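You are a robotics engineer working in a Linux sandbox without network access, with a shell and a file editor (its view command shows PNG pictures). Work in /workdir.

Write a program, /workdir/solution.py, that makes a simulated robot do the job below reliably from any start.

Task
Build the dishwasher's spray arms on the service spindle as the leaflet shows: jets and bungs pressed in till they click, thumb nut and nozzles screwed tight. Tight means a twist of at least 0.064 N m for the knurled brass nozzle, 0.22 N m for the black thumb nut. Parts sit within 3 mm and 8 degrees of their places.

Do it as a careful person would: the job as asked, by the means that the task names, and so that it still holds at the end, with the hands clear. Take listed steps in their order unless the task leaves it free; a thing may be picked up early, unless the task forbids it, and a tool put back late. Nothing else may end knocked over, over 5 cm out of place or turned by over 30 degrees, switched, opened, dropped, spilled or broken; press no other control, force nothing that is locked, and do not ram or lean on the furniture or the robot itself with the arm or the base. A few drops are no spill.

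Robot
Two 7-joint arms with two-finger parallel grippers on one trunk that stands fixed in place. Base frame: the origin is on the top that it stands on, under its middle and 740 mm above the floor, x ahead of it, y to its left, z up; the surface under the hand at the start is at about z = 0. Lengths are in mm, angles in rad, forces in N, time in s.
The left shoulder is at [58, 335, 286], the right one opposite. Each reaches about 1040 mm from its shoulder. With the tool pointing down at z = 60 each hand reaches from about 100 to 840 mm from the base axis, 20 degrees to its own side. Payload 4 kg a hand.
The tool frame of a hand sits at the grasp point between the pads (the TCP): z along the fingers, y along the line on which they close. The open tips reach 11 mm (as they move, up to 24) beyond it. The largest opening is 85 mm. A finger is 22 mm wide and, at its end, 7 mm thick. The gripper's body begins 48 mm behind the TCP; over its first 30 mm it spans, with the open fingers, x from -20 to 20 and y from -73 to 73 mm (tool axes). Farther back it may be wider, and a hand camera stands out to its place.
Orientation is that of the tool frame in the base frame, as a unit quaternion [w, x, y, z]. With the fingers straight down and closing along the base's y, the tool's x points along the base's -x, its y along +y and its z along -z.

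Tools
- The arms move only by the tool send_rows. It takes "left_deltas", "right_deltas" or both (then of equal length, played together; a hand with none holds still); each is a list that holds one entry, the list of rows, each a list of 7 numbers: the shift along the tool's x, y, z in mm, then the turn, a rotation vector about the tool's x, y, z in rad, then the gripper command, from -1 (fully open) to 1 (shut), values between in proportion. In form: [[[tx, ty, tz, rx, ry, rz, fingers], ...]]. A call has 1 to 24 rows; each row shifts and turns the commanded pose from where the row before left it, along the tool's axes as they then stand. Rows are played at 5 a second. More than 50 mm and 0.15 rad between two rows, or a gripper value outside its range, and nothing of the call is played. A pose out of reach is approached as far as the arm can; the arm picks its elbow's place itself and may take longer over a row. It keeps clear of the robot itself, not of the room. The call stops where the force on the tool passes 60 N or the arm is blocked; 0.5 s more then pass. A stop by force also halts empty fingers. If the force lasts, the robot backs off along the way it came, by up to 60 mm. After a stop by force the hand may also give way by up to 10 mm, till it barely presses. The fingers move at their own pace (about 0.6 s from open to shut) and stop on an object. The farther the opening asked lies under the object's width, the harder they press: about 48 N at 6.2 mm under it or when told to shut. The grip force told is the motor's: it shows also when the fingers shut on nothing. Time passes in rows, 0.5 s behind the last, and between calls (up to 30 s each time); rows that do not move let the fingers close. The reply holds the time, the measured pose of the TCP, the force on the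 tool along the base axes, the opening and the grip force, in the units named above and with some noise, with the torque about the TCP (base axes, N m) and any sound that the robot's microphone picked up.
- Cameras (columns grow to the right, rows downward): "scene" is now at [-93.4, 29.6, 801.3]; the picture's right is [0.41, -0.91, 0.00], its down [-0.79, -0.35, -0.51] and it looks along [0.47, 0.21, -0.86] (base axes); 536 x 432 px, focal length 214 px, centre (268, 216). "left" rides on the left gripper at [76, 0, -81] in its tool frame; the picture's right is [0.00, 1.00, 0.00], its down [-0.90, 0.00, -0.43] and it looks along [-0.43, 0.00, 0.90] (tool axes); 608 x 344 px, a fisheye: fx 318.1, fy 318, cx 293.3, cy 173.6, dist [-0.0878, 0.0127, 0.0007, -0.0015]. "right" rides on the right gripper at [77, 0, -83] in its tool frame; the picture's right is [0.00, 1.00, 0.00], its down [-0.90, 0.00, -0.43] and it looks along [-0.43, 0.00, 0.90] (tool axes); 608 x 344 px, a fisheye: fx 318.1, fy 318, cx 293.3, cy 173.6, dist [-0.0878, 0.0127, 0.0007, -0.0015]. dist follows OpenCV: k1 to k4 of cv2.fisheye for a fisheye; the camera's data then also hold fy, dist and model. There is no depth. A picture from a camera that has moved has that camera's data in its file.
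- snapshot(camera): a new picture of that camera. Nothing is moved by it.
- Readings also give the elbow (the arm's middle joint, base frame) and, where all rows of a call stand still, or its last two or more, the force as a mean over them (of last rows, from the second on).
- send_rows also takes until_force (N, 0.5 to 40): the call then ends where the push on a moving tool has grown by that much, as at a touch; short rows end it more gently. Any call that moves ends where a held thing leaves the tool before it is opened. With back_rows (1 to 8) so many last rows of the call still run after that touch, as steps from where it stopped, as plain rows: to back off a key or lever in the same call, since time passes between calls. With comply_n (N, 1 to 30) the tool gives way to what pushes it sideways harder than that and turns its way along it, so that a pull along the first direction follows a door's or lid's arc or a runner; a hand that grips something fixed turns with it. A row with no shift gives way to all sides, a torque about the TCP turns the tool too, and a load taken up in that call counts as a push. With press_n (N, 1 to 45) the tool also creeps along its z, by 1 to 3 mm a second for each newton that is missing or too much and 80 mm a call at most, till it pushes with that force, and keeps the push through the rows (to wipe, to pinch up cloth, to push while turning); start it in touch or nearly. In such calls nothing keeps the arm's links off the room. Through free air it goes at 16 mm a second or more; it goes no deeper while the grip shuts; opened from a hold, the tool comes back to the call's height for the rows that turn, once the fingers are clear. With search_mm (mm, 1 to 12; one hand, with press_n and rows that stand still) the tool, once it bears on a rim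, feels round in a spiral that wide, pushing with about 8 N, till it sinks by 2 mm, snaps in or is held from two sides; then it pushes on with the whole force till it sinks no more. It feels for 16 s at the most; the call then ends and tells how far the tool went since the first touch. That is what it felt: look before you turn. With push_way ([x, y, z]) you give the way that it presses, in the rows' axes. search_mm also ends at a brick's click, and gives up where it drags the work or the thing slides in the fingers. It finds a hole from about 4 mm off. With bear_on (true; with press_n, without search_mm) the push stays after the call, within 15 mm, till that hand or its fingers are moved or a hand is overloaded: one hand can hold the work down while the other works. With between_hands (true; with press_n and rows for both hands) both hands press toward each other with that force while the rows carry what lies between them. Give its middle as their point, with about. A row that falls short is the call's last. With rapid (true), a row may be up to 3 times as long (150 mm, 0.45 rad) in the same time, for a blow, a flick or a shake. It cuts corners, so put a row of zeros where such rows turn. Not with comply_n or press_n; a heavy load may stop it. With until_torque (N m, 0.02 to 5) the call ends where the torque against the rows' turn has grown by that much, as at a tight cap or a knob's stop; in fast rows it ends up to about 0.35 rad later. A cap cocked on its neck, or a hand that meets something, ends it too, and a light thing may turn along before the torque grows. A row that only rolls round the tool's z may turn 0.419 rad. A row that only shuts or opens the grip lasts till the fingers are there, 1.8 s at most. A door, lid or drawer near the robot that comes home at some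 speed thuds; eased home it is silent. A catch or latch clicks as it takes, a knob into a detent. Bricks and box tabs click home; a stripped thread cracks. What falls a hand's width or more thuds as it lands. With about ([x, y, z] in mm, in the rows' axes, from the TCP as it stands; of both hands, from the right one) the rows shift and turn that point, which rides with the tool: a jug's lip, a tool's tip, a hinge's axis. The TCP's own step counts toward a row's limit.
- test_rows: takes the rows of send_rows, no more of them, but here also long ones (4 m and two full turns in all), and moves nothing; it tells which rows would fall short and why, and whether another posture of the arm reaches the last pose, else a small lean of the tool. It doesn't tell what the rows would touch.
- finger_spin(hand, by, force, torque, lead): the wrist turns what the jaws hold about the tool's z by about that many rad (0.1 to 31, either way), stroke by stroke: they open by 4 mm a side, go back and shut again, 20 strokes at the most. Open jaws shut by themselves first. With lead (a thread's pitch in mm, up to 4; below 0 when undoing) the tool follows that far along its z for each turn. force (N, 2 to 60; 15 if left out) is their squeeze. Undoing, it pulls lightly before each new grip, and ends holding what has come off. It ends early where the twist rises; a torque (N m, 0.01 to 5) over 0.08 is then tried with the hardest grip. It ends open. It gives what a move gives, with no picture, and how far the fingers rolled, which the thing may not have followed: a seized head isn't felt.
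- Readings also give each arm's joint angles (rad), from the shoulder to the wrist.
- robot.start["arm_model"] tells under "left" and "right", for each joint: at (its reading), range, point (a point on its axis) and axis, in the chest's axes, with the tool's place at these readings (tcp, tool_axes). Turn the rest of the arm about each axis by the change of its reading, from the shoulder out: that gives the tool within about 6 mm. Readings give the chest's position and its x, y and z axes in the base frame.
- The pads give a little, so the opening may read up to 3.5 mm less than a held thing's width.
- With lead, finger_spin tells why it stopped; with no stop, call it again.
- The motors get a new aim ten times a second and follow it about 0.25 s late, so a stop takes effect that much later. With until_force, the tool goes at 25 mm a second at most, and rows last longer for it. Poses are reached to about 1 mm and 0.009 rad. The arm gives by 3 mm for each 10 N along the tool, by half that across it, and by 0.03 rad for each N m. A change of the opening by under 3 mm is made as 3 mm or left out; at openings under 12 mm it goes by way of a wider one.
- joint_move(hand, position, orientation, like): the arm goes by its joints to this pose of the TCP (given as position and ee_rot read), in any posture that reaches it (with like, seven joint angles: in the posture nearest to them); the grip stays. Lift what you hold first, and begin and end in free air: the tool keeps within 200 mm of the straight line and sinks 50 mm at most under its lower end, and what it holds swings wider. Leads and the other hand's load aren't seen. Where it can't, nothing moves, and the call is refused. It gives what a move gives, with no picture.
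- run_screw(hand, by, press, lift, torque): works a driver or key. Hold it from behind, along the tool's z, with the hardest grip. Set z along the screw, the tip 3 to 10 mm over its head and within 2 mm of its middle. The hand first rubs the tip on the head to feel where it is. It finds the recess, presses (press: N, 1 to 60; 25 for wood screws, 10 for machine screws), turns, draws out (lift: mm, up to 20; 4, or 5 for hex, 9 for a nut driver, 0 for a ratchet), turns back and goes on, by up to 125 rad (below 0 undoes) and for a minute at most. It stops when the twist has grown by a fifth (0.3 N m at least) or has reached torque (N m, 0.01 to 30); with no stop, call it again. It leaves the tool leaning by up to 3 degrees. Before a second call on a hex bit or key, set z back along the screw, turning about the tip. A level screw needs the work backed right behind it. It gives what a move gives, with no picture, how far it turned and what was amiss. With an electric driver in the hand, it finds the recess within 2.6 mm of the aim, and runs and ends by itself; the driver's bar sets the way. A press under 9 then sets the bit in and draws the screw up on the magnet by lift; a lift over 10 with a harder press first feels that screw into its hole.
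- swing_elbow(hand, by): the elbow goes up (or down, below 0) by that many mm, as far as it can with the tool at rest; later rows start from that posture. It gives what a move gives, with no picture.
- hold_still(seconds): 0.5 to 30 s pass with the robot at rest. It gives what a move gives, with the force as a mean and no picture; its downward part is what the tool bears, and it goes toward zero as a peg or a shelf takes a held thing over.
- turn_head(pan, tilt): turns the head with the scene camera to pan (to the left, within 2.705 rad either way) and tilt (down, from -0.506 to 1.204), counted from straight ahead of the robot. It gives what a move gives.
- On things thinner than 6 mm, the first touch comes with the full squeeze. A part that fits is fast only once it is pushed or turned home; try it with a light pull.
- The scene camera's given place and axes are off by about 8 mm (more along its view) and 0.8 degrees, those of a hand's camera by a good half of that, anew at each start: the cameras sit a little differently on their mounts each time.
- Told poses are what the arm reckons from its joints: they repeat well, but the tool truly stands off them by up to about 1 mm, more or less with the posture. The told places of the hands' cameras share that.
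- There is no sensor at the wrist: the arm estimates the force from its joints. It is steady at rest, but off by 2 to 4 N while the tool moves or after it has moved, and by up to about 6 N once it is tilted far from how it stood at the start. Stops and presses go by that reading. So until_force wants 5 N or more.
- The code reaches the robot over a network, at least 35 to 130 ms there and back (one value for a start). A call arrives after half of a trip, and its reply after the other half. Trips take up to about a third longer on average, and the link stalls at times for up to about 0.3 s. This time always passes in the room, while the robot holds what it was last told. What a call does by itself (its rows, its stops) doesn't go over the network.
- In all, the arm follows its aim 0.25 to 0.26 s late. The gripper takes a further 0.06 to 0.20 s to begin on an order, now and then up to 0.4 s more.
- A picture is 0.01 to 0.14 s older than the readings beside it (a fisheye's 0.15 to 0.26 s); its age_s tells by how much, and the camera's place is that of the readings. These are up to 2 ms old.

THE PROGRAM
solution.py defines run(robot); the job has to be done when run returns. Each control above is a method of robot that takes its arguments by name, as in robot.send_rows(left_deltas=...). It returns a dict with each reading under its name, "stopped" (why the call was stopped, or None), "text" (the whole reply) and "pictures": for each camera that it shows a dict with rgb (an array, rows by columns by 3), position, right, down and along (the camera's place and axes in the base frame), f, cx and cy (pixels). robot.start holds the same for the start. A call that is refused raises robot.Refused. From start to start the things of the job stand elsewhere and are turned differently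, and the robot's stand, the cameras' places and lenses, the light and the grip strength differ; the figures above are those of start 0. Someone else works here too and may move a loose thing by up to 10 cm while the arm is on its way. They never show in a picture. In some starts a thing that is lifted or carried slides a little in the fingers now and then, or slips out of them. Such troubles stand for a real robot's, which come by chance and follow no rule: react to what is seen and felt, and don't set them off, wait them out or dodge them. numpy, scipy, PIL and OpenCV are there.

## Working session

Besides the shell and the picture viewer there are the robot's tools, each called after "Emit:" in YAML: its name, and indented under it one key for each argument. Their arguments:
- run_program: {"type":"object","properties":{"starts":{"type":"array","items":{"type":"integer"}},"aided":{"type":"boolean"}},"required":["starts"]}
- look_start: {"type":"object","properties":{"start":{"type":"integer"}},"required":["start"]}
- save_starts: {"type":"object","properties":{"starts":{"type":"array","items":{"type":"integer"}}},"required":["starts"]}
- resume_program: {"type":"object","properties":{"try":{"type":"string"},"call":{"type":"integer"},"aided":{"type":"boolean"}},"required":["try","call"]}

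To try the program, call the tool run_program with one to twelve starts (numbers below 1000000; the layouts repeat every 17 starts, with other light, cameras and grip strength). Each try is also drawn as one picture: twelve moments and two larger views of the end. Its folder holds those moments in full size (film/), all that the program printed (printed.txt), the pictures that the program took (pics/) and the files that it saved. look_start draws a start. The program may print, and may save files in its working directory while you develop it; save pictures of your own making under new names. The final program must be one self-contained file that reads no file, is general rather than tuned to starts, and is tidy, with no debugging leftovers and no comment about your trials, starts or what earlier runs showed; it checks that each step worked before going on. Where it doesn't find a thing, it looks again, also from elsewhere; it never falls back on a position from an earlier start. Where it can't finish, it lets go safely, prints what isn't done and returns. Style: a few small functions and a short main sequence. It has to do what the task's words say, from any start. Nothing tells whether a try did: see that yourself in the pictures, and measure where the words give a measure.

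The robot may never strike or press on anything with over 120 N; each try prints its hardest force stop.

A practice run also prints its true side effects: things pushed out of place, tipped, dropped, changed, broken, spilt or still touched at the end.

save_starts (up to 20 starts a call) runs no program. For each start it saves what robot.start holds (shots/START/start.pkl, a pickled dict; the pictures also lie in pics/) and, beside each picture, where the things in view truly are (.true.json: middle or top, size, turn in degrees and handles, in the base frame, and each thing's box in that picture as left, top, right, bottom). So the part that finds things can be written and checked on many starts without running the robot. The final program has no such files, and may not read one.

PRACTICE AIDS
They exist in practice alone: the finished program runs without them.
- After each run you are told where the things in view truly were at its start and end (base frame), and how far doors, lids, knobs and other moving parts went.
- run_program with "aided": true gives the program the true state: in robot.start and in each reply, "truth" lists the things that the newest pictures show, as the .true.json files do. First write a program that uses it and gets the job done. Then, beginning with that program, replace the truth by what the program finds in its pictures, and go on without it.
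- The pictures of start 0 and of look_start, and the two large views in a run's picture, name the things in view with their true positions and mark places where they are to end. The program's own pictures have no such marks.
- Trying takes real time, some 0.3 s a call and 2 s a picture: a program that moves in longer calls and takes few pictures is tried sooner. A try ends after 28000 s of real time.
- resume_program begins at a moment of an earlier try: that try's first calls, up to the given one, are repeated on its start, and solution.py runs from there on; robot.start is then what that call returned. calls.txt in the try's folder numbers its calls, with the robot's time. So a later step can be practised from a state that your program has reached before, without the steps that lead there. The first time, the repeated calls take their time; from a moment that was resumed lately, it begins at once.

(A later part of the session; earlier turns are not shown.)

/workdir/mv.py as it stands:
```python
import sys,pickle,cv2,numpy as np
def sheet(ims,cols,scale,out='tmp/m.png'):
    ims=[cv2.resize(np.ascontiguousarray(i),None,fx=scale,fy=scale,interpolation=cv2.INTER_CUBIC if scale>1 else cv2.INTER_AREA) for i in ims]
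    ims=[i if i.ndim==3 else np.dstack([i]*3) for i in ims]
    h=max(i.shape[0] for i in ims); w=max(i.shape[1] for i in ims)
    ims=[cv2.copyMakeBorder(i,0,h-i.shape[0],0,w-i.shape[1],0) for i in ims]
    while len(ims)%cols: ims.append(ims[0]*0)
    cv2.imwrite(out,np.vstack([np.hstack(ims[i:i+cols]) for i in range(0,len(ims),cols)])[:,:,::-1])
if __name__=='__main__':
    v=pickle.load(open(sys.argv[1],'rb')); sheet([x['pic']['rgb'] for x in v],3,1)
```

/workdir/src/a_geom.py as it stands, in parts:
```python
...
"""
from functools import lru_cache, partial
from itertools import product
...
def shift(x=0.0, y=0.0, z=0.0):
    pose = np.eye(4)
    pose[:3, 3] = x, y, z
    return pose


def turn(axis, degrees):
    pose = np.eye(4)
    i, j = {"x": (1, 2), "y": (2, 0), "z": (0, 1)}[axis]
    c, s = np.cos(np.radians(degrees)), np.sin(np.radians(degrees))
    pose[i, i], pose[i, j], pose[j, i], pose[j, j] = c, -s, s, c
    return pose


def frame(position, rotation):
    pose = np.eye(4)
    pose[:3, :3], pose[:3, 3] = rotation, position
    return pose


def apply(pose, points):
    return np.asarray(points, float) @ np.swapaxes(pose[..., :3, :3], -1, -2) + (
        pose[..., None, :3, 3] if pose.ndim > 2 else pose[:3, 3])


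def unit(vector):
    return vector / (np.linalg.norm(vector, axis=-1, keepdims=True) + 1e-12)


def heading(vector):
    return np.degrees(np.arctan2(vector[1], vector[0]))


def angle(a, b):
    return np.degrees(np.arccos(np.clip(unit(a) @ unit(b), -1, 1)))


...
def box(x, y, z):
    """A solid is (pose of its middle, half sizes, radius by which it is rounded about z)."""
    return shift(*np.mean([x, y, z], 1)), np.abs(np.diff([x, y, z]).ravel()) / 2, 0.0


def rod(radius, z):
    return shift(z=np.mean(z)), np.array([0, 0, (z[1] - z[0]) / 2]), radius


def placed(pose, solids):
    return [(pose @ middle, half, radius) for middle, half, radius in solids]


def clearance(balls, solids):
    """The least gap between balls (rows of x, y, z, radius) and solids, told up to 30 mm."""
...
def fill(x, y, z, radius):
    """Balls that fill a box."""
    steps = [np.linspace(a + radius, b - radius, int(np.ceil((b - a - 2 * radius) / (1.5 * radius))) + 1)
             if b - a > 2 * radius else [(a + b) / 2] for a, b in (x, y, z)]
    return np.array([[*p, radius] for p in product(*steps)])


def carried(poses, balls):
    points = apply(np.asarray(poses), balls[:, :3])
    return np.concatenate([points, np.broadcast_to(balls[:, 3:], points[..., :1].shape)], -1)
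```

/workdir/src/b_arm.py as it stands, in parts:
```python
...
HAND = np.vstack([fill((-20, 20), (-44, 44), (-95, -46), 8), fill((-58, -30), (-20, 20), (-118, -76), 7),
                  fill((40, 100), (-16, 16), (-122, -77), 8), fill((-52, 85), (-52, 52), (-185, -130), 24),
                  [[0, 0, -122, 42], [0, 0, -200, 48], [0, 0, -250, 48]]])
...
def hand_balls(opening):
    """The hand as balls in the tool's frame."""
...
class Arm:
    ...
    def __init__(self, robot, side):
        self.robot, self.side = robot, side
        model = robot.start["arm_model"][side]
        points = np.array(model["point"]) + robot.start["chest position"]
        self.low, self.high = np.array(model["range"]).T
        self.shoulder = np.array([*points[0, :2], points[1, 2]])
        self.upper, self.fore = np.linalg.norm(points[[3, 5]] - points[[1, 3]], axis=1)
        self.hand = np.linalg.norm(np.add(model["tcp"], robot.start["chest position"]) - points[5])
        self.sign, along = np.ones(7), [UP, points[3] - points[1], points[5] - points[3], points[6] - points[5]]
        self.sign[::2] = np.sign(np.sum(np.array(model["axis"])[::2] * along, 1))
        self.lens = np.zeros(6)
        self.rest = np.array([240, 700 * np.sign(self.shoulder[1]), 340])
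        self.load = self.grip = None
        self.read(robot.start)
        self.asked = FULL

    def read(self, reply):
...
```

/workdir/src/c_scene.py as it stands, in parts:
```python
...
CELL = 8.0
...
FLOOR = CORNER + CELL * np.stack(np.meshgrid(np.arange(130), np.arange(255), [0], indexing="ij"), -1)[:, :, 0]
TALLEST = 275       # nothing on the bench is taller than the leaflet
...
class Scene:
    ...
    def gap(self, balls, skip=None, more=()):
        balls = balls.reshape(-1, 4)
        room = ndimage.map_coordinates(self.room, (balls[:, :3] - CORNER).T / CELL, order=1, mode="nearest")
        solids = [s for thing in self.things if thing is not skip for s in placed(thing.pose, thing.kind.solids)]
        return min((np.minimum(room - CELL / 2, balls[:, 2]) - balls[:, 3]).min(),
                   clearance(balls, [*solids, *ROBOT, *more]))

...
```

View /workdir/tmp/m.png

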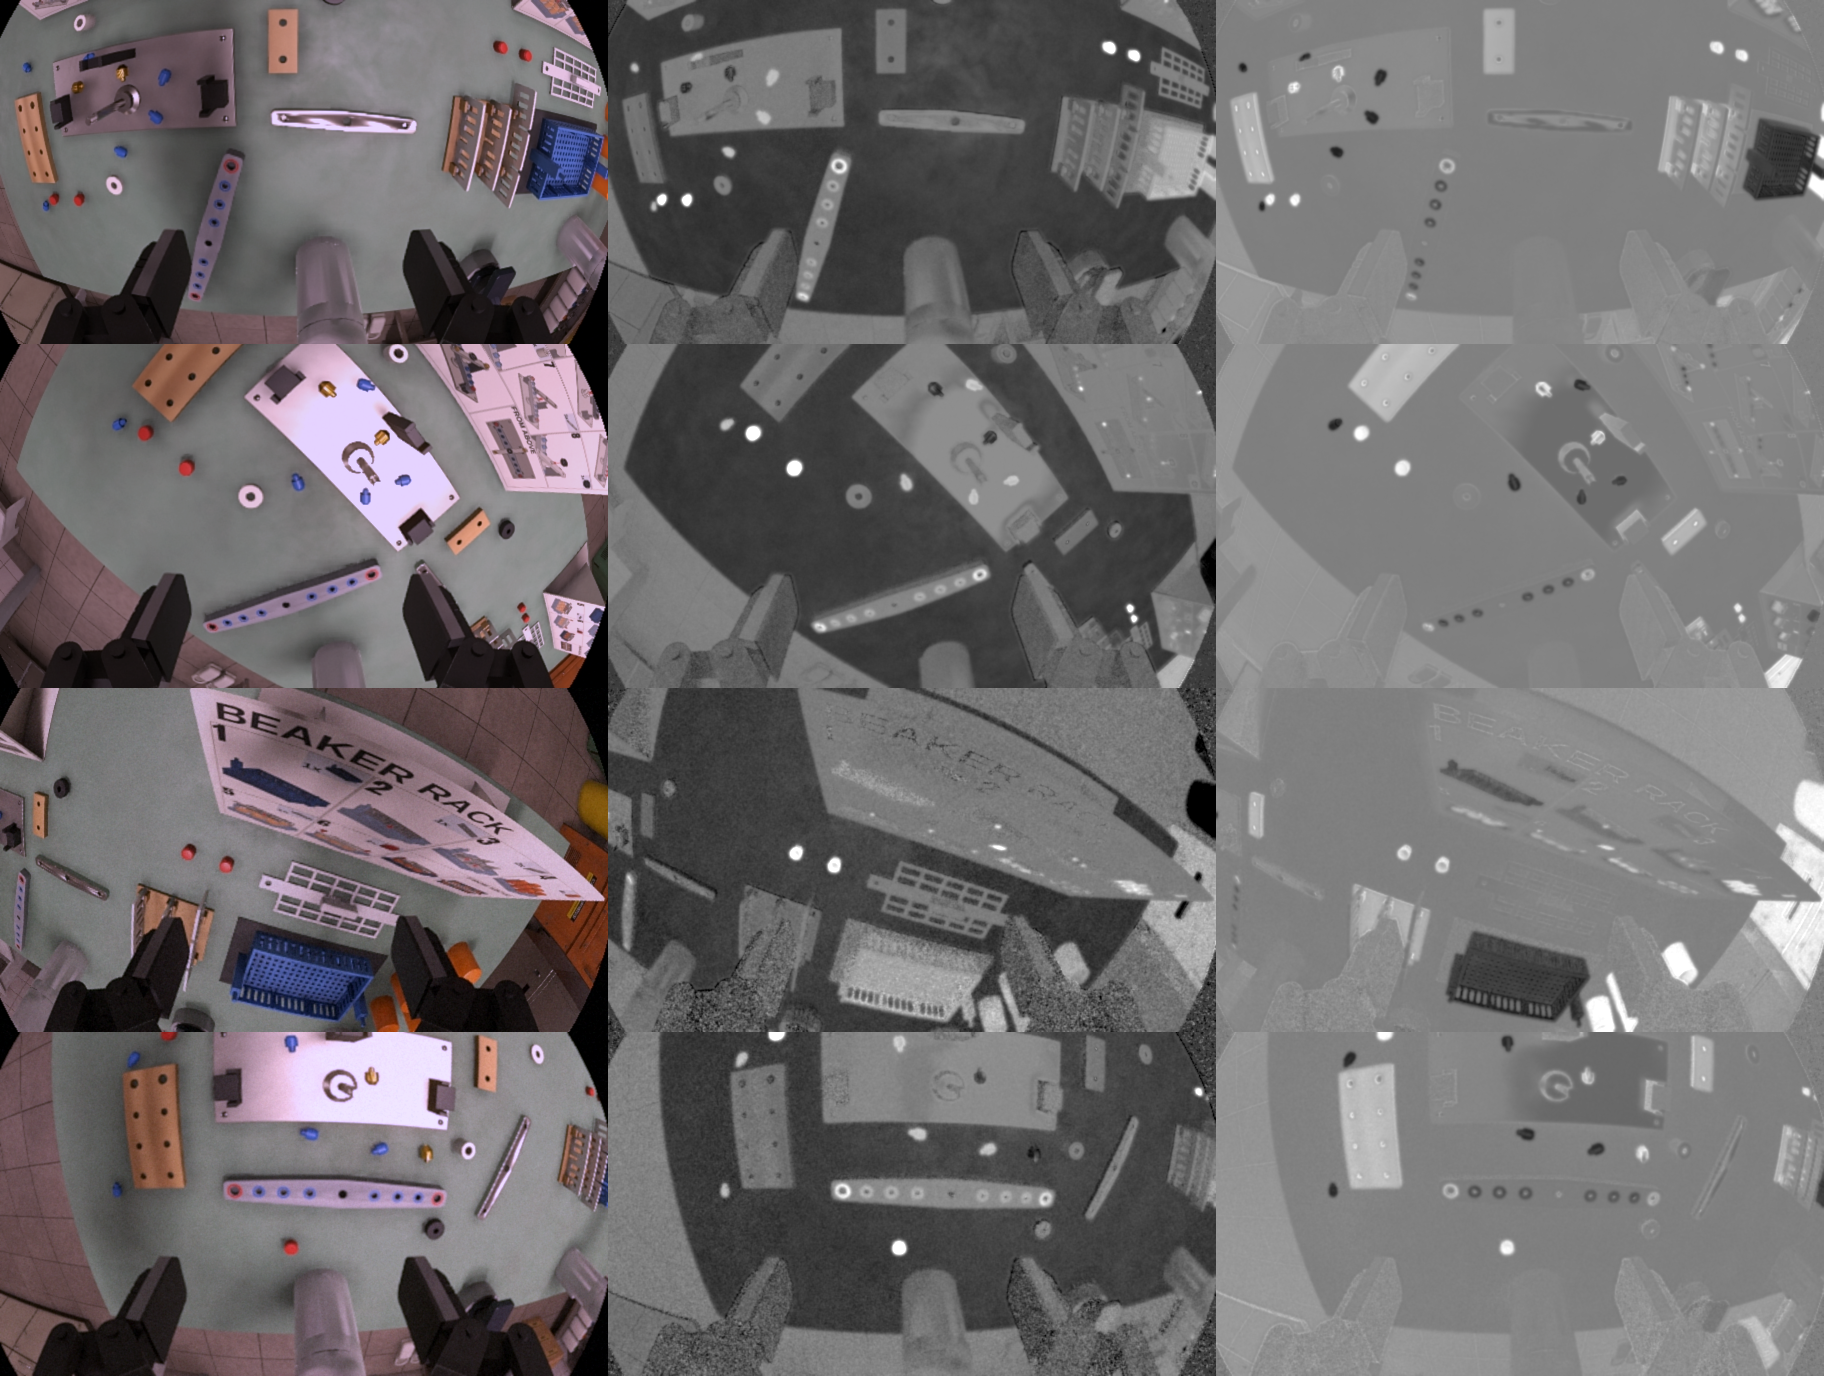

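```bash
cd /workdir; cat > src/b_kinds.py <<'E'


# ---------------------------------------------------------------- the things of the job

@dataclass(eq=False)
class Kind:
    """A shape: convex pieces for the cameras, solids for the planner."""
    name: str
    colour: str
    pieces: list
    solids: list
    round: bool

    def __post_init__(self):
        corners = np.vstack(self.pieces)
        low, high = corners.min(0), corners.max(0)
        self.height, self.width, self.middle = high[2], 2 * high[1], (low + high) / 2
        self.balls = fill(*zip(low, high), min(high - low) / 2)
        self.span = np.linalg.norm(high - low) / 2


@dataclass(eq=False)
class Thing:
    kind: Kind
    pose: np.ndarray
    loose: bool = True

    @property
    def middle(self):
        return apply(self.pose, self.kind.middle)


def turned(name, colour, *pieces):
    """A round part; each piece is a list of (height, radius)."""
    a = np.radians(np.arange(0, 360, 15))
    corners = [np.vstack([np.column_stack([r * np.cos(a), r * np.sin(a), 0 * a + z]) for z, r in piece])
               for piece in pieces]
    return Kind(name, colour, corners, [rod(piece[0][1], (piece[0][0], piece[-1][0])) for piece in pieces], True)


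def slab(name, colour, height, *quarter):
    """A flat thing, from the corners of a quarter of its outline."""
    corners = np.array([(x * i, y * j, z) for x, y in quarter for i, j, z in product((1, -1), (1, -1), (0, height))], float)
    return Kind(name, colour, [corners], [box(*zip(corners.min(0), corners.max(0)))], False)


RING = turned("bearing ring", "pale", [(0, 17), (9, 17)])
SLEEVE = turned("spacer sleeve", "pale", [(0, 12.5), (30, 12.5)])
NUT = turned("thumb nut", "dark", [(0, 17), (18, 17)])
JET = turned("jet", "blue", [(0, 4.4), (8, 4.4)], [(8, 8), (19.3, 8), (23.4, 6)])
BUNG = turned("bung", "red", [(0, 6.4), (9, 6.4)], [(9, 10.5), (22, 10.5)])
NOZZLE = turned("nozzle", "brass", [(0, 3.8), (7, 3.8)], [(7, 9.4), (19.5, 9.4), (25, 4)])
WASH_ARM = slab("wash arm", "any", 22, (0, 20.5), (157, 14), (162, 10))
RINSE_ARM = slab("rinse arm", "any", 14, (0, 13.5), (96, 9.8), (100, 6))
BIG_BLOCK = slab("big block", "wood", 14, (92, 46))
SMALL_BLOCK = slab("small block", "wood", 14, (46, 22))

PLATE = slab("stand", "any", 8, (67, 160))
SPINDLE = shift(-17)    # the spindle's foot in the plate's frame
PLATE.solids += placed(SPINDLE, [
    rod(22, (0, 20)), rod(15.5, (0, 28)), rod(6, (0, 118)), box((61, 73), (-18.5, 18.5), (0, 89)),
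    *[s for j in (1, -1) for s in (box((61, 73), (j * 11.5, j * 18.5), (0, 100)),
                                   box((-16, 16), (j * 124, j * 154), (0, 37)),
                                   box((-23, 23), (j * 124, j * 136), (0, 51)))]])
E
cat > src/d_vision.py <<'E'


# ---------------------------------------------------------------- pictures

def ramp(value, none, full):
    return np.clip((value - none) / (full - none), 0, 1)


class View:
    """A hand camera's picture, with its colours taken relative to the green of the bench."""

    def __init__(self, arm, picture):
        self.arm = arm
        self.mount = frame(picture["position"], np.transpose([picture[k] for k in ("right", "down", "along")]))
        self.focal, self.centre = np.array([picture["f"], picture["fy"]]), np.array([picture["cx"], picture["cy"]])
        self.bend = [*picture["dist"][::-1], 1]
        rgb = cv2.GaussianBlur(picture["rgb"].astype(np.float32), (0, 0), 0.6)
        self.seen = cv2.erode(self.free_field(rgb), np.ones((7, 7), np.uint8), borderValue=0).astype(np.float32)
        red, green, blue = cv2.split(rgb / self.bench_colour(rgb[self.seen > 0]))
        self.light = (red + green + blue) / 3
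        self.purple = ((red + blue) / 2 - green) / (self.light + 0.1)
        self.warm = (red - blue) / (self.light + 0.1)

    def free_field(self, rgb):
        """The pixels inside the lens circle that the fingers leave free."""
        free = np.ones(rgb.shape[:2], np.uint8)
        _, labels = cv2.connectedComponents((cv2.blur(rgb, (3, 3)).max(2) < 6).astype(np.uint8))
        free[np.isin(labels, labels[[0, 0, -1, -1], [0, -1, 0, -1]]) & (labels > 0)] = 0
        balls = carried(self.arm.pose, hand_balls(round(self.arm.opening))[:-len(HAND)])
        sizes = (balls[:, 3] + 4) * self.focal[0] / np.linalg.norm(balls[:, :3] - self.pose[:3, 3], axis=1)
        for (u, v), size in zip(self.project(balls[:, :3]), sizes):
            cv2.circle(free, (int(u), int(v)), int(size), 0, -1)
        return free

    @staticmethod
    def bench_colour(pixels):
        pixels = pixels[::5] + 1
        tint = pixels / pixels[:, 1:2]
        green = (pixels[:, 1] > 45) & (tint[:, 0] < 1.03) & (tint[:, 2] < 0.95) & (tint[:, 0] + tint[:, 2] < 1.8)
        if green.sum() < 200:
            return np.float32([125, 138, 107])
        return np.median(tint[green], 0) * np.percentile(pixels[green, 1], 70).astype(np.float32)

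    @property
    def pose(self):
        return self.mount @ self.arm.lens

    def project(self, points):
        pose = self.pose
        local = (points - pose[:3, 3]) @ pose[:3, :3]
        out = np.hypot(local[..., 0], local[..., 1]) + 1e-9
        tilt = np.minimum(np.arctan2(out, local[..., 2]), 1.5)
        return local[..., :2] * (tilt * np.polyval(self.bend, tilt ** 2) / out)[..., None] * self.focal + self.centre

    def share(self, colour):
        """How well each pixel has a colour, from 0 to 1."""
        purple, warm, light = self.purple, self.warm, self.light
        if colour == "blue":
            return ramp(-warm, 0.25, 0.7)
        if colour == "red":
            return ramp(purple, 0.22, 0.42) * ramp(warm, 0.2, 0.6)
        if colour == "brass":
            return ramp(warm - 3 * purple, 0.25, 0.85)
        if colour == "wood":
            return ramp(warm, 0.2, 0.5)
        plain = np.maximum(ramp(purple, 0.02, 0.11), ramp(np.abs(warm), 0.2, 0.5))
        if colour == "any":
            return plain
        plain = plain * ramp(np.abs(warm), 0.5, 0.3)
        return plain * (ramp(light, 0.95, 0.65) if colour == "dark" else ramp(light, 0.35, 0.7))


def sample(image, pixels):
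    return cv2.remap(image, pixels.astype(np.float32), None, cv2.INTER_LINEAR)


def outline(view, kind, pose):
    """Points on a thing's silhouette, their pixels, and the way out of it there."""
    eye, hulls, found = view.pose[:3, 3], [], []
    for piece in kind.pieces:
        corners = apply(pose, piece)
        flat = ((corners - eye)[:, :2] * eye[2] / (eye[2] - corners[:, 2:])).astype(np.float32)
        order = cv2.convexHull(flat, returnPoints=False).ravel()
        hulls.append(np.column_stack([corners, flat])[[*order, order[0]]])
    for hull in hulls:
        along = np.append(0, np.linalg.norm(np.diff(hull[:, 3:], axis=0), axis=1).cumsum())
        stops = np.linspace(0, along[-1], int(min(along[-1] / 1.5, 150)), endpoint=False)
        points = np.column_stack([np.interp(stops, along, column) for column in hull.T])
        pixels = view.project(points[:, :3])
        ways = unit(np.roll(pixels, -1, 0) - np.roll(pixels, 1, 0))[:, ::-1] * [-1, 1]
        outer = [all(cv2.pointPolygonTest(other[:, 3:].astype(np.float32), point[3:].tolist(), False) < 0
                     for other in hulls if other is not hull) for point in points]
        found.append(np.column_stack([points[:, :3], pixels, ways])[outer])
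    return np.split(np.vstack(found), [3, 5], 1)


def edges(view, share, kind, pose, within):
    """For the visible points of the silhouette: how far out the picture's edge lies, and how clear it is."""
    points, pixels, ways = outline(view, kind, pose)
    steps = np.arange(-within - 3, within + 3.1, 0.25)
    lines = pixels[:, None] + ways[:, None] * steps[:, None]
    seen = sample(view.seen, lines[:, len(steps) // 2 + np.array([-8, 8])]).min(1) > 0.99
    slope = np.arange(-12, 13) * np.exp(-(np.arange(-12, 13) / 6.5) ** 2)
    drop = -ndimage.correlate1d(sample(share, lines), slope / slope[13:].sum())[:, 12:-12]
    drop *= sample(view.seen, lines)[:, 12:-12]
    best = (drop * (1 - 0.4 * (steps[12:-12] / within) ** 2)).argmax(1)
    return points[seen], ways[seen], steps[12:-12][best][seen], drop[np.arange(len(best)), best][seen]


def match(kind, pose, shares):
    """How clearly a thing shows at a pose, from 0 to 1; shares holds the colour's share for each view."""
    found = [(edges(view, share, kind, pose, 0.75)[3], view.pose[:3, 3] - pose[:3, 3]) for view, share in shares.items()]
    clear = np.concatenate([drop for drop, _ in found])
    weights = np.concatenate([drop * 0 + unit(ray)[2] ** 2 / (ray @ ray) for drop, ray in found])
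    return np.average(clear, weights=weights) if len(clear) > 15 else 0.0


def fit(kind, pose, shares, within=(6, 3, 1.5), rise=0.3, lean=0.5, lens_of=None):
    """Lays a thing's silhouette on the edges in the pictures, searching so many mm to either side.

    rise and lean tell how far its height and tilt may give. With lens_of, that arm's camera mount is fitted too.
    """
    lens = [8, 8, 8, 0.02, 0.02, 0.02] if lens_of else [1e-6] * 6
    stiff = np.array([50, 50, rise, np.radians(lean), np.radians(lean), 1, *lens, 1]) ** -2.0
    total = np.zeros(13)
    for span in within:
        middle, rows, misses, clear = apply(pose, kind.middle), [], [], []
        for view, share in shares.items():
            eye, axes = view.pose[:3, 3], view.pose[:3, :3]
            width = round(max(span * view.focal[0] / np.linalg.norm(eye - middle), 2))
            points, ways, miss, drop = edges(view, share, kind, pose, width)
            slope = np.einsum("nkj,nj->nk", view.project(points[:, None] + np.eye(3)) - view.project(points)[:, None], ways)
            rows.append(np.column_stack([slope, np.cross(points - middle, slope), -slope @ axes,
                                         -np.cross(points - eye, slope) @ axes, np.ones(len(points))]))
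            misses.append(miss)
            clear.append(ramp(drop, 0.15, 0.6))
        rows, misses, clear = np.vstack(rows), np.concatenate(misses) - total[12], np.concatenate(clear)
        step = np.zeros(13)
        for tolerance in span * np.array([2, 1, 0.6, 0.4, 0.4]):
            weights = clear / (1 + ((misses - rows @ step) / tolerance) ** 2) ** 2
            step = np.linalg.solve(rows.T * weights @ rows + np.diag(stiff), rows.T @ (weights * misses) - stiff * total)
        total += step
        pose = frame(middle + step[:3], Rotation.from_rotvec(step[3:6]).as_matrix()) @ shift(*-middle) @ pose
        if lens_of:
            lens_of.lens = lens_of.lens @ frame(step[6:9], Rotation.from_rotvec(step[9:12]).as_matrix())
    return pose
E
sed -i 's/self.lens = np.zeros(6)/self.lens = np.eye(4)/' src/b_arm.py
sed -i 's/^from functools/from dataclasses import dataclass\nfrom functools/' src/a_geom.py
cat > build.sh <<'E'
cat /workdir/src/[a-z]_*.py > /workdir/sol.py
E
cat > off.py <<'E'
# offline helpers
import os; os.system('sh /workdir/build.sh')
from sol import *
import pickle,glob,time
from mv import sheet
np.set_printoptions(precision=2,suppress=True,linewidth=170)
class Stub:
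    def __init__(s,side): s.side=side; s.lens=np.eye(4)
def load(f):
    raw=pickle.load(open(f,'rb')); arms={k:Stub(k) for k in('left','right')}; V=[]; T={}
    for r in raw:
        a=arms[r['side']]; a.pose=r['pose']; a.opening=r['w']; v=View(a,r['pic']); v.rgb=r['pic']['rgb']; V.append(v)
        for t in r['truth'] or []: T[(t['name'],*t['centre'])]=t
    return V,arms,list(T.values())
def draw(v,things,im=None,s=1):
    im=cv2.resize(v.rgb if im is None else im,None,fx=s,fy=s,interpolation=cv2.INTER_CUBIC).copy()
    for k,p in things:
        _,px,w=outline(v,k,p)
        for (u,x),d in zip(px,w):
            cv2.circle(im,(int(((u+.5)*s-.5)*16),int(((x+.5)*s-.5)*16)),8,(255,0,255),-1,cv2.LINE_AA,4)
    return im
E
cat > tmp/t1.py <<'E'
import sys; sys.path.insert(0,'/workdir')
from off import *
V,arms,T=load('runs/022_start23/views.pkl')
p=shift(360,620,0)
sh={v:v.share('any') for v in V[:6]}
t=time.time(); p=fit(PLATE,p,sh,(30,20,10,6,3,2,1.5),rise=.01,lean=.01,lens_of=arms['left']); print(time.time()-t,p,arms['left'].lens,match(PLATE,p,sh))
sheet([draw(v,[(PLATE,p)],(v.rgb*(.5+.5*v.seen[...,None])).astype(np.uint8)) for v in V[:6]]+[(v.share(c)*255).astype(np.uint8) for v in (V[5],) for c in 'any blue red brass dark pale'.split()],3,1)
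E
python tmp/t1.py
```

```text
0.03423643112182617 [[  1.    -0.    -0.   353.56]
 [  0.     1.     0.   618.8 ]
 [  0.    -0.     1.     0.  ]
 [  0.     0.     0.     1.  ]] [[ 1.    0.01  0.   -1.62]
 [-0.01  1.    0.01  0.13]
 [-0.   -0.01  1.    9.41]
 [ 0.    0.    0.    1.  ]] 0.7003889236710851
```

View /workdir/tmp/m.png

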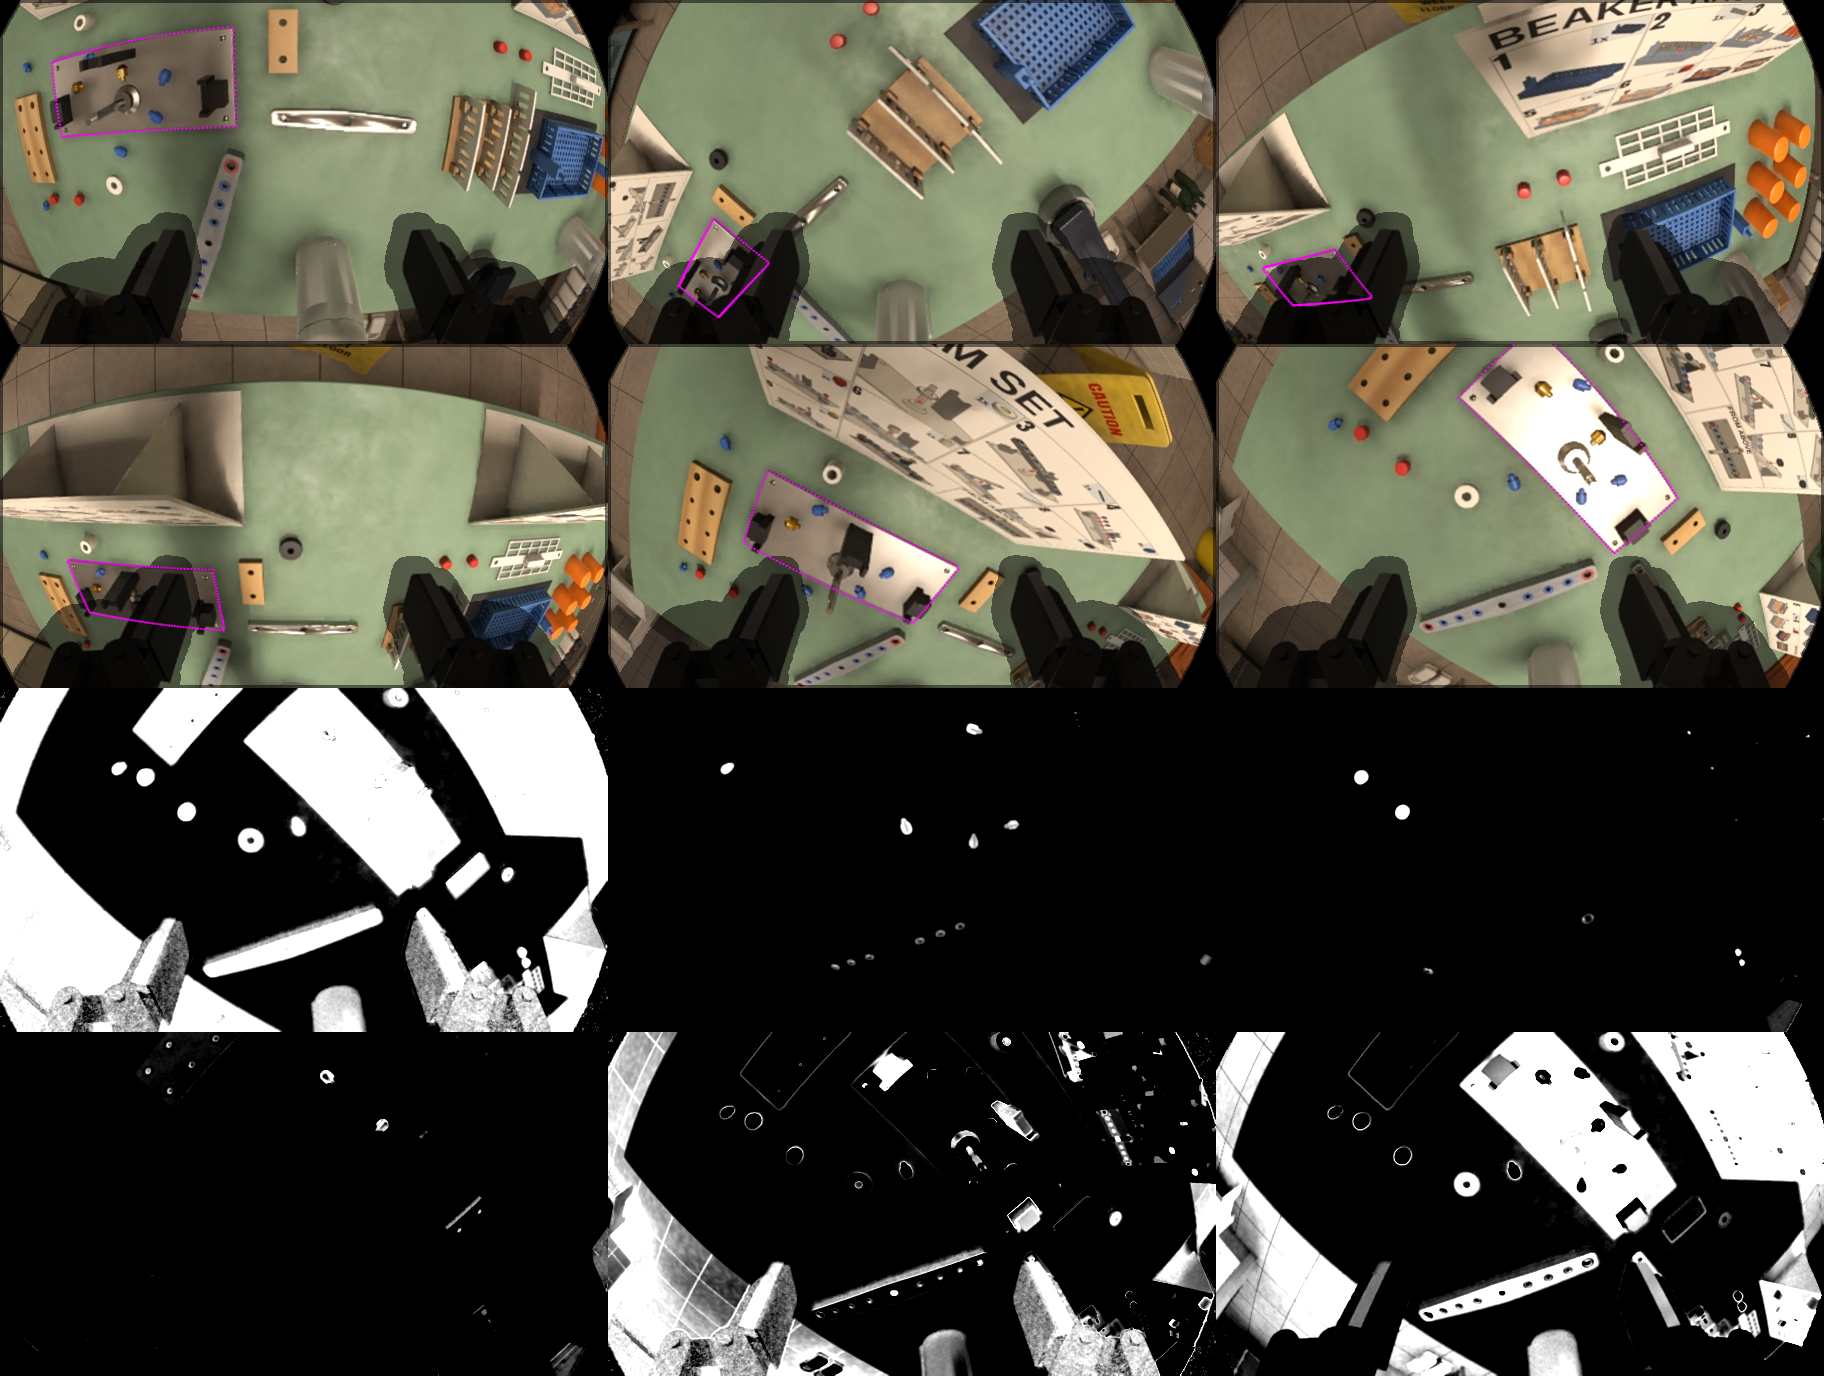

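```bash
cd /workdir; cat > src/e_find.py <<'E'


# ---------------------------------------------------------------- finding things

PLAN = np.stack(np.meshgrid(np.arange(-20, 760, 2.0), np.arange(-800, 1100, 2.0), [11.0], indexing="ij"), -1)[:, :, 0]


def plans(views, colours):
    """For each colour, where on the bench it lies, as seen from above."""
    sums, weights = dict.fromkeys(colours, 0), 0.02
    for view in views:
        pixels = view.project(PLAN)
        weight = sample(view.seen, pixels) * unit(view.pose[:3, 3] - PLAN)[..., 2].astype(np.float32) ** 4
        weights = weights + weight
        for colour in colours:
            sums[colour] = sums[colour] + weight * sample(view.share(colour), pixels)
    return {colour: total / weights for colour, total in sums.items()}


def spots(kind, plan):
    """Places (x, y, heading) at which a plan looks like a kind's footprint, best first."""
    size, scores = int(kind.span / 2) + 9, []
    headings = [0] if kind.round else np.arange(-90, 90, 5)
    for a in headings:
        body = np.zeros((2 * size + 1,) * 2, np.uint8)
        corners = apply(turn("z", a), np.vstack(kind.pieces))[:, 1::-1] / 2 + size
        cv2.fillConvexPoly(body, cv2.convexHull(corners.round().astype(np.int32)), 1)
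        away = ndimage.distance_transform_edt(1 - body)
        rim = (away > 2) & (away < 7)
        scores.append(cv2.filter2D(plan, -1, body / body.sum() - rim / rim.sum()))
    best = np.max(scores, 0)
    peaks = np.argwhere((best == ndimage.maximum_filter(best, int(kind.width / 2))) & (best > 0.15))
    return [(*PLAN[i, j, :2], headings[np.argmax([score[i, j] for score in scores])])
            for i, j in sorted(peaks, key=lambda peak: -best[tuple(peak)])]


def lying(kind, x, y, floor, a):
    """A round part on its side with its head towards a; its own x points up."""
    return shift(x, y, floor + kind.width / 2) @ turn("z", a + 180) @ turn("y", -90) @ shift(z=-kind.height / 2)


def rests(kind, x, y, floor, a):
    """The ways a thing may have come to rest at a place."""
    poses = [shift(x, y, floor) @ turn("z", a)]
    if kind.round:
        poses += [lying(kind, x, y, floor, a) for a in range(0, 360 if len(kind.pieces) > 1 else 180, 45)]
    if kind.round and len(kind.pieces) > 1:
        poses.append(shift(x, y, floor + kind.height) @ DOWN)
    return poses


def clearest(views, colour, point, count=4):
    """The views that show a point best, each with its share of a colour."""
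    rays = {view: view.pose[:3, 3] - point for view in views if sample(view.seen, view.project(point[None, None]))[0, 0]}
    ranked = sorted(rays, key=lambda view: np.linalg.norm(rays[view]) / unit(rays[view])[2])
    return {view: view.share(colour) for view in ranked[:count]}


def identify(kind, views, spot, things):
    """The best pose for a thing of a kind near a spot, and how clearly it shows there."""
    x, y, a = spot
    shares = clearest(views, kind.colour, np.array([x, y, 11.0]), 4 if kind.round else 8)
    if not shares:
        return None, 0
    floors = {0} | {thing.kind.height for thing in things
                    if not thing.loose and clearance(np.array([x, y, 4, 8.0]), thing.solids[:1]) < 0}
    within = (6, 3, 1.5) if kind.round else (14, 8, 4, 2, 1.5)
    poses = [fit(kind, pose, shares, within) for floor in floors for pose in rests(kind, x, y, floor, a)]
    score, pose = max(((match(kind, pose, shares), pose) for pose in poses), key=lambda pair: pair[0])
    leaning = fit(kind, pose, shares, (4, 3, 2, 1.5), rise=4, lean=20)
    if match(kind, leaning, shares) > score + 0.05:
        return leaning, match(kind, leaning, shares)
    return pose, score


def detect(kind, count, views, plan, things, allowed):
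    """Up to so many things of a kind that are none of the known things."""
    def free(x, y, others):
        return clearance(np.array([x, y, 11, 3.0]), [s for t in others if t.loose or not kind.round for s in t.solids]) > 0

    places = [spot for spot in spots(kind, plan) if allowed(*spot[:2]) and free(*spot[:2], things)]
    found = []
    for pose, score in sorted((identify(kind, views, spot, things) for spot in places[:count + 3]), key=lambda pair: -pair[1]):
        if score > 0.3 and len(found) < count and free(*apply(pose, kind.middle)[:2], found):
            found.append(Thing(kind, pose))
            found[-1].score = score
    return found


def clutter(views, things):
    """How high something may stand on each cell of the bench, leaving out the known things."""
    benches = {view: cv2.erode(np.uint8((cv2.blur(view.share("any"), (3, 3)) < 0.3) * view.seen), np.ones((5, 5)))
               for view in views}
    heights, standing = np.zeros(FLOOR.shape[:2]), np.ones(FLOOR.shape[:2], bool)
    for thing in things:
        local = np.abs(apply(inv(thing.pose), FLOOR + thing.middle * UP) - thing.kind.middle)
        standing &= (local > np.array(thing.kind.size) / 2 + 12).any(-1)
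    for z in np.arange(CELL / 2, TALLEST, CELL):
        for view, bench in benches.items():
            u, v = np.clip(view.project(FLOOR[standing] + UP * z), 0, np.subtract(bench.shape[::-1], 1)).astype(int).T
            standing[standing] = bench[v, u] == 0
        heights += standing * CELL
    return heights
E
python - <<'E'
s=open('/workdir/src/b_kinds.py').read()
s=s.replace("self.height, self.width, self.middle = high[2], 2 * high[1], (low + high) / 2","self.size, self.middle = high - low, (low + high) / 2\n        _, self.width, self.height = self.size")
s=s.replace('''        return apply(self.pose, self.kind.middle)
''','''        return apply(self.pose, self.kind.middle)

    @property
    def solids(self):
        return placed(self.pose, self.kind.solids)
''')
open('/workdir/src/b_kinds.py','w').write(s)
s=open('/workdir/src/c_scene.py').read()
s=s.replace("for s in placed(thing.pose, thing.kind.solids)]","for s in thing.solids]")
open('/workdir/src/c_scene.py','w').write(s)
E
cat > tmp/t2.py <<'E'
import sys; sys.path.insert(0,'/workdir')
from off import *
def cmp(th,T):
    c=[t for t in T if th.kind.name in t['name']]
    m=th.middle; tilt=angle(th.pose[:3,2],UP); hd=heading(-th.pose[:3,2]) if th.kind.round else heading(th.pose[:3,0])
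    s='%-14s %s tilt %3.0f hd %4.0f score %.2f'%(th.kind.name,m.round(1),tilt,hd,getattr(th,'score',0))
    if c:
        t=min(c,key=lambda t:np.linalg.norm(t['centre']-m)); s+='  err %s tilt %d yaw %d'%((m-t['centre']).round(1),t['tilt'],t['yaw'])
    return s
if __name__=='__main__':
  out=[]
  for s in sys.argv[1:]:
    t=time.time()
    V,arms,T=load(f'runs/022_start{s}/views.pkl')
    P=plans(V[:6],['any']); st=detect(PLATE,1,V[:6],P['any'],[],lambda x,y:True)[0]; st.loose=False; print(cmp(st,T),time.time()-t)
    st.pose=st.pose@turn('z',180*(st.pose[0,0]<0))
    for k,vs in(('left',V[:6]),('right',V[6:])):
        sh={v:v.share('any') for v in vs}; p=fit(PLATE,st.pose,sh,(12,8,5,3,2,1.5),rise=.01,lean=.01,lens_of=arms[k]); print(k,p[:3,3],arms[k].lens[:3,3])
        if k=='left': st.pose=p
    if st.pose[1,3]>450: V=V[:6]
    P=plans(V,'any wood blue red brass dark pale'.split()); things=[st]
    for k,n in((BIG_BLOCK,1),(SMALL_BLOCK,1),(WASH_ARM,1),(RINSE_ARM,1),(NUT,1),(SLEEVE,1),(RING,1),(JET,6),(BUNG,2),(NOZZLE,2)):
        f=detect(k,n,V,P[k.colour],things,lambda x,y:abs(y-st.pose[1,3])<520 and x<620)
        for th in f: th.loose=k.colour!='wood'; print(cmp(th,T))
        things+=f
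    print(time.time()-t); H=clutter(V,things); print(time.time()-t)
    out+=[(np.dstack([P['any']*.5+P['red']*.5,P['any']*.5+P['brass']*.5,P['any']*.5+P['blue']*.5])*255).astype(np.uint8),cv2.resize(cv2.applyColorMap((np.sqrt(H/280)*255).astype(np.uint8),cv2.COLORMAP_VIRIDIS)[15:112,12:250,::-1],None,fx=4,fy=4,interpolation=0)]
  sheet(out,2,1)
E
python tmp/t2.py 17 23 26 28
```

```text
stand          [409.2 323.8   4.2] tilt   1 hd    0 score 0.62 1.100374698638916
left [404.   318.98   0.21] [ 2.64 -0.58  5.89]
right [402.22 324.27   0.21] [-7.95 -3.43 -1.09]
wash arm       [239.4 311.9  11.8] tilt   0 hd  -92 score 0.54  err [-5.6  0.9  0.8] tilt 0 yaw -92
rinse arm      [289.8  29.5   7.2] tilt   0 hd  -21 score 0.48  err [-3.2  2.5  0.2] tilt 0 yaw -21
thumb nut      [381.8 456.4  24.9] tilt  90 hd  177 score 0.40  err [199.8 303.4  15.9] tilt 0 yaw -86
spacer sleeve  [503.7 -26.7   9.9] tilt 105 hd -171 score 0.55  err [ 184.7 -155.7   -5.1] tilt 0 yaw 95
bearing ring   [352.9 175.6   4.5] tilt   0 hd  -35 score 0.37  err [-152.1  205.6   -0.5] tilt 0 yaw 156
jet            [303.  261.8   8.1] tilt  90 hd  119 score 0.73  err [-3.  -0.2  0.1] tilt 90 yaw 116
jet            [247.9 654.7   7.9] tilt  90 hd   -7 score 0.72  err [-1.1 -2.3 -0.1] tilt 90 yaw -9
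jet            [443.  600.    7.8] tilt  90 hd  139 score 0.72  err [-2.  -2.  -0.2] tilt 90 yaw 141
jet            [513.1 486.    7.8] tilt  90 hd -127 score 0.71  err [-1.9 -1.  -0.2] tilt 90 yaw -127
jet            [322.2 357.2   8.1] tilt  90 hd   78 score 0.68  err [-2.8 -0.8  0.1] tilt 90 yaw 77
jet            [442.4 380.4  11.7] tilt   0 hd  179 score 0.63  err [-1.6 -0.6 -4.3] tilt 90 yaw -174
bung           [153.3 380.5  11.2] tilt   0 hd -108 score 0.65  err [-2.7 -0.5  0.2] tilt 0 yaw 125
bung           [470.7 540.6  10.7] tilt   0 hd  -80 score 0.63  err [-2.3 -0.4 -0.3] tilt 0 yaw -35
nozzle         [301.  189.9   9.2] tilt  90 hd -175 score 0.66  err [-3.   0.9 -0.8] tilt 90 yaw 9
nozzle         [403.  279.8  20.3] tilt 180 hd  -31 score 0.33  err [-3.  -0.2  2.3] tilt 90 yaw -176
6.257864475250244
6.64119291305542
stand          [360.7 620.8   3.8] tilt   1 hd   -0 score 0.61 1.0890278816223145
left [354.29 619.01  -0.18] [-1.53  1.04  8.57]
right [353.83 626.37  -0.18] [-0.56  0.52 -2.45]
small block    [355.2 871.6   6.9] tilt   0 hd  -90 score 0.33
wash arm       [101.  516.7  10.9] tilt   0 hd  -20 score 0.68  err [-1.  -0.3 -0.1] tilt 0 yaw 159
rinse arm      [296.6 312.5   7.2] tilt   1 hd  -91 score 0.58  err [-3.4  1.5  0.2] tilt 0 yaw -92
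thumb nut      [336.2 757.9  22.1] tilt  10 hd -127 score 0.40  err [-135.8  424.9   13.1] tilt 0 yaw 10
spacer sleeve  [469.6 690.9  14.8] tilt   0 hd   58 score 0.65  err [-3.4 -1.1 -0.2] tilt 0 yaw -57
bearing ring   [195.2 678.6   4.5] tilt   0 hd  -23 score 0.80  err [-2.8 -1.4 -0.5] tilt 0 yaw -49
jet            [142.6 896.3   7.9] tilt  90 hd  -32 score 0.77  err [-2.4 -3.7 -0.1] tilt 90 yaw -29
jet            [428.5 860.3   7.9] tilt  90 hd -122 score 0.76  err [-2.5 -2.7 -0.1] tilt 90 yaw -128
jet            [256.2 649.1   7.9] tilt  90 hd   63 score 0.73  err [-1.8 -1.9 -0.1] tilt 90 yaw 65
jet            [408.4 685.8  11.7] tilt   0 hd   42 score 0.63  err [-4.6  0.8 -4.3] tilt 90 yaw -60
jet            [307.2 570.2  11.7] tilt   0 hd  172 score 0.58  err [-5.8 -2.8 -4.3] tilt 90 yaw 49
jet            [365.1 552.3  11.7] tilt   0 hd -123 score 0.57  err [-0.9 -1.7 -4.3] tilt 90 yaw 152
bung           [167.5 771.2  11. ] tilt   0 hd  174 score 0.74  err [-1.5 -2.8  0. ] tilt 0 yaw -9
bung           [163.6 850.8  11. ] tilt   0 hd  176 score 0.74  err [-2.4 -3.2 -0. ] tilt 0 yaw 66
nozzle         [368.2 714.2  12.6] tilt   0 hd -157 score 0.69  err [-3.8  0.2 -5.4] tilt 90 yaw 94
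nozzle         [379.4 619.5  20.4] tilt 180 hd -160 score 0.33  err [-1.6 -1.5  2.4] tilt 90 yaw 2
6.373899459838867
6.593085527420044
stand          [411.5 574.    4. ] tilt   1 hd    0 score 0.53 0.9960422515869141
left [402.99 568.79   0.01] [ 5.07  6.74 11.92]
right [407.51 567.4    0.01] [ 0.87  1.95 -6.72]
big block      [335.3 822.6   6.9] tilt   1 hd   -0 score 0.31
wash arm       [157.  667.3  11. ] tilt   1 hd   36 score 0.74  err [-4.  -3.7  0. ] tilt 0 yaw -144
rinse arm      [395.9 189.1  11.1] tilt  11 hd    9 score 0.61  err [-4.1  1.1  4.1] tilt 0 yaw 9
thumb nut      [265.7 495.3  16.9] tilt  90 hd  -84 score 0.37  err [-3.3 -0.7  7.9] tilt 0 yaw -50
spacer sleeve  [521.3 333.4  15.2] tilt   0 hd   35 score 0.57  err [-4.7  1.4  0.2] tilt 0 yaw -143
bearing ring   [292.3 357.5   4.6] tilt   0 hd   62 score 0.77  err [-4.7 -0.5 -0.4] tilt 0 yaw -149
jet            [501.6 726.5   8. ] tilt  90 hd  -92 score 0.77  err [-3.4 -2.5 -0. ] tilt 90 yaw -96
jet            [191.3 896.7   8.1] tilt  90 hd   68 score 0.76  err [-2.7 -4.3  0.1] tilt 90 yaw 72
jet            [509.2 639.5   7.9] tilt  90 hd  -63 score 0.76  err [-4.8 -1.5 -0.1] tilt 90 yaw -65
jet            [378.  618.5  11.7] tilt   0 hd  124 score 0.42  err [-7.  -3.5 -4.3] tilt 90 yaw 31
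jet            [422.3 556.2  19.7] tilt 180 hd   15 score 0.37  err [-6.7 -2.8  3.7] tilt 90 yaw 23
bung           [502.  843.6  15. ] tilt 166 hd  -63 score 0.76  err [-5.  -1.4  4. ] tilt 0 yaw 97
bung           [503.  573.4  10.9] tilt   0 hd   60 score 0.64  err [-4.  -0.6 -0.1] tilt 0 yaw -150
nozzle         [199.5 452.3   9.2] tilt  90 hd  -37 score 0.66  err [-2.5  0.3 -0.8] tilt 90 yaw 146
nozzle         [425.  495.5  20.4] tilt 180 hd  105 score 0.54  err [-5.  -2.5  2.4] tilt 90 yaw -109
5.804958343505859
6.037126541137695
stand          [408.5  75.7   3.8] tilt   1 hd   -0 score 0.56 0.9645822048187256
left [405.64  71.11  -0.18] [ 3.58 -4.3  -4.25]
right [408.6   66.76  -0.18] [-0.84 -6.41 -0.58]
wash arm       [215.5  32.9  11.1] tilt   0 hd  -56 score 0.63  err [-0.5 -0.1  0.1] tilt 0 yaw 124
rinse arm      [ 487.2 -263.2    8. ] tilt   0 hd  -36 score 0.53  err [-0.8 -1.2  1. ] tilt 0 yaw -36
thumb nut      [516.4  87.1  10.8] tilt  84 hd -176 score 0.48  err [-0.6  0.1  1.8] tilt 0 yaw 134
spacer sleeve  [ 366.4 -153.7   14.9] tilt   0 hd  176 score 0.56  err [ 1.4 -1.7 -0.1] tilt 0 yaw 20
bearing ring   [ 273.9 -222.6    4.6] tilt   0 hd   19 score 0.77  err [ 0.9 -1.6 -0.4] tilt 0 yaw 125
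jet            [307.6 241.1   7.9] tilt  90 hd  -42 score 0.77  err [-1.4  0.1 -0.1] tilt 90 yaw -43
jet            [462.7 353.5   7.7] tilt  90 hd  143 score 0.73  err [-1.3 -0.5 -0.3] tilt 90 yaw -125
jet            [195.1 219.4   7.9] tilt  90 hd  -20 score 0.71  err [ 0.1  0.4 -0.1] tilt 90 yaw -22
jet            [240.  224.6   7.9] tilt  90 hd -173 score 0.66  err [-1.  -0.4 -0.1] tilt 90 yaw -170
jet            [380.7 -25.6  11.7] tilt   0 hd  130 score 0.59  err [-2.3 -1.6 -4.3] tilt 90 yaw 37
jet            [421.4  83.4   8.1] tilt  90 hd -159 score 0.34  err [-0.6  1.4 -7.9] tilt 90 yaw -158
bung           [512.2 152.7  11.2] tilt 180 hd -104 score 0.71  err [-0.8  1.7  0.2] tilt 0 yaw 83
bung           [517.4 195.2  10.7] tilt   0 hd -172 score 0.67  err [-0.6 -0.8 -0.3] tilt 0 yaw -175
nozzle         [ 196.7 -226.1    9.3] tilt  90 hd -142 score 0.64  err [ 1.7 -1.1 -0.7] tilt 90 yaw 37
nozzle         [376.2 117.6  12.6] tilt   0 hd   96 score 0.61  err [ 0.2 -0.4 -5.4] tilt 90 yaw -22
5.886983394622803
6.306447982788086
```

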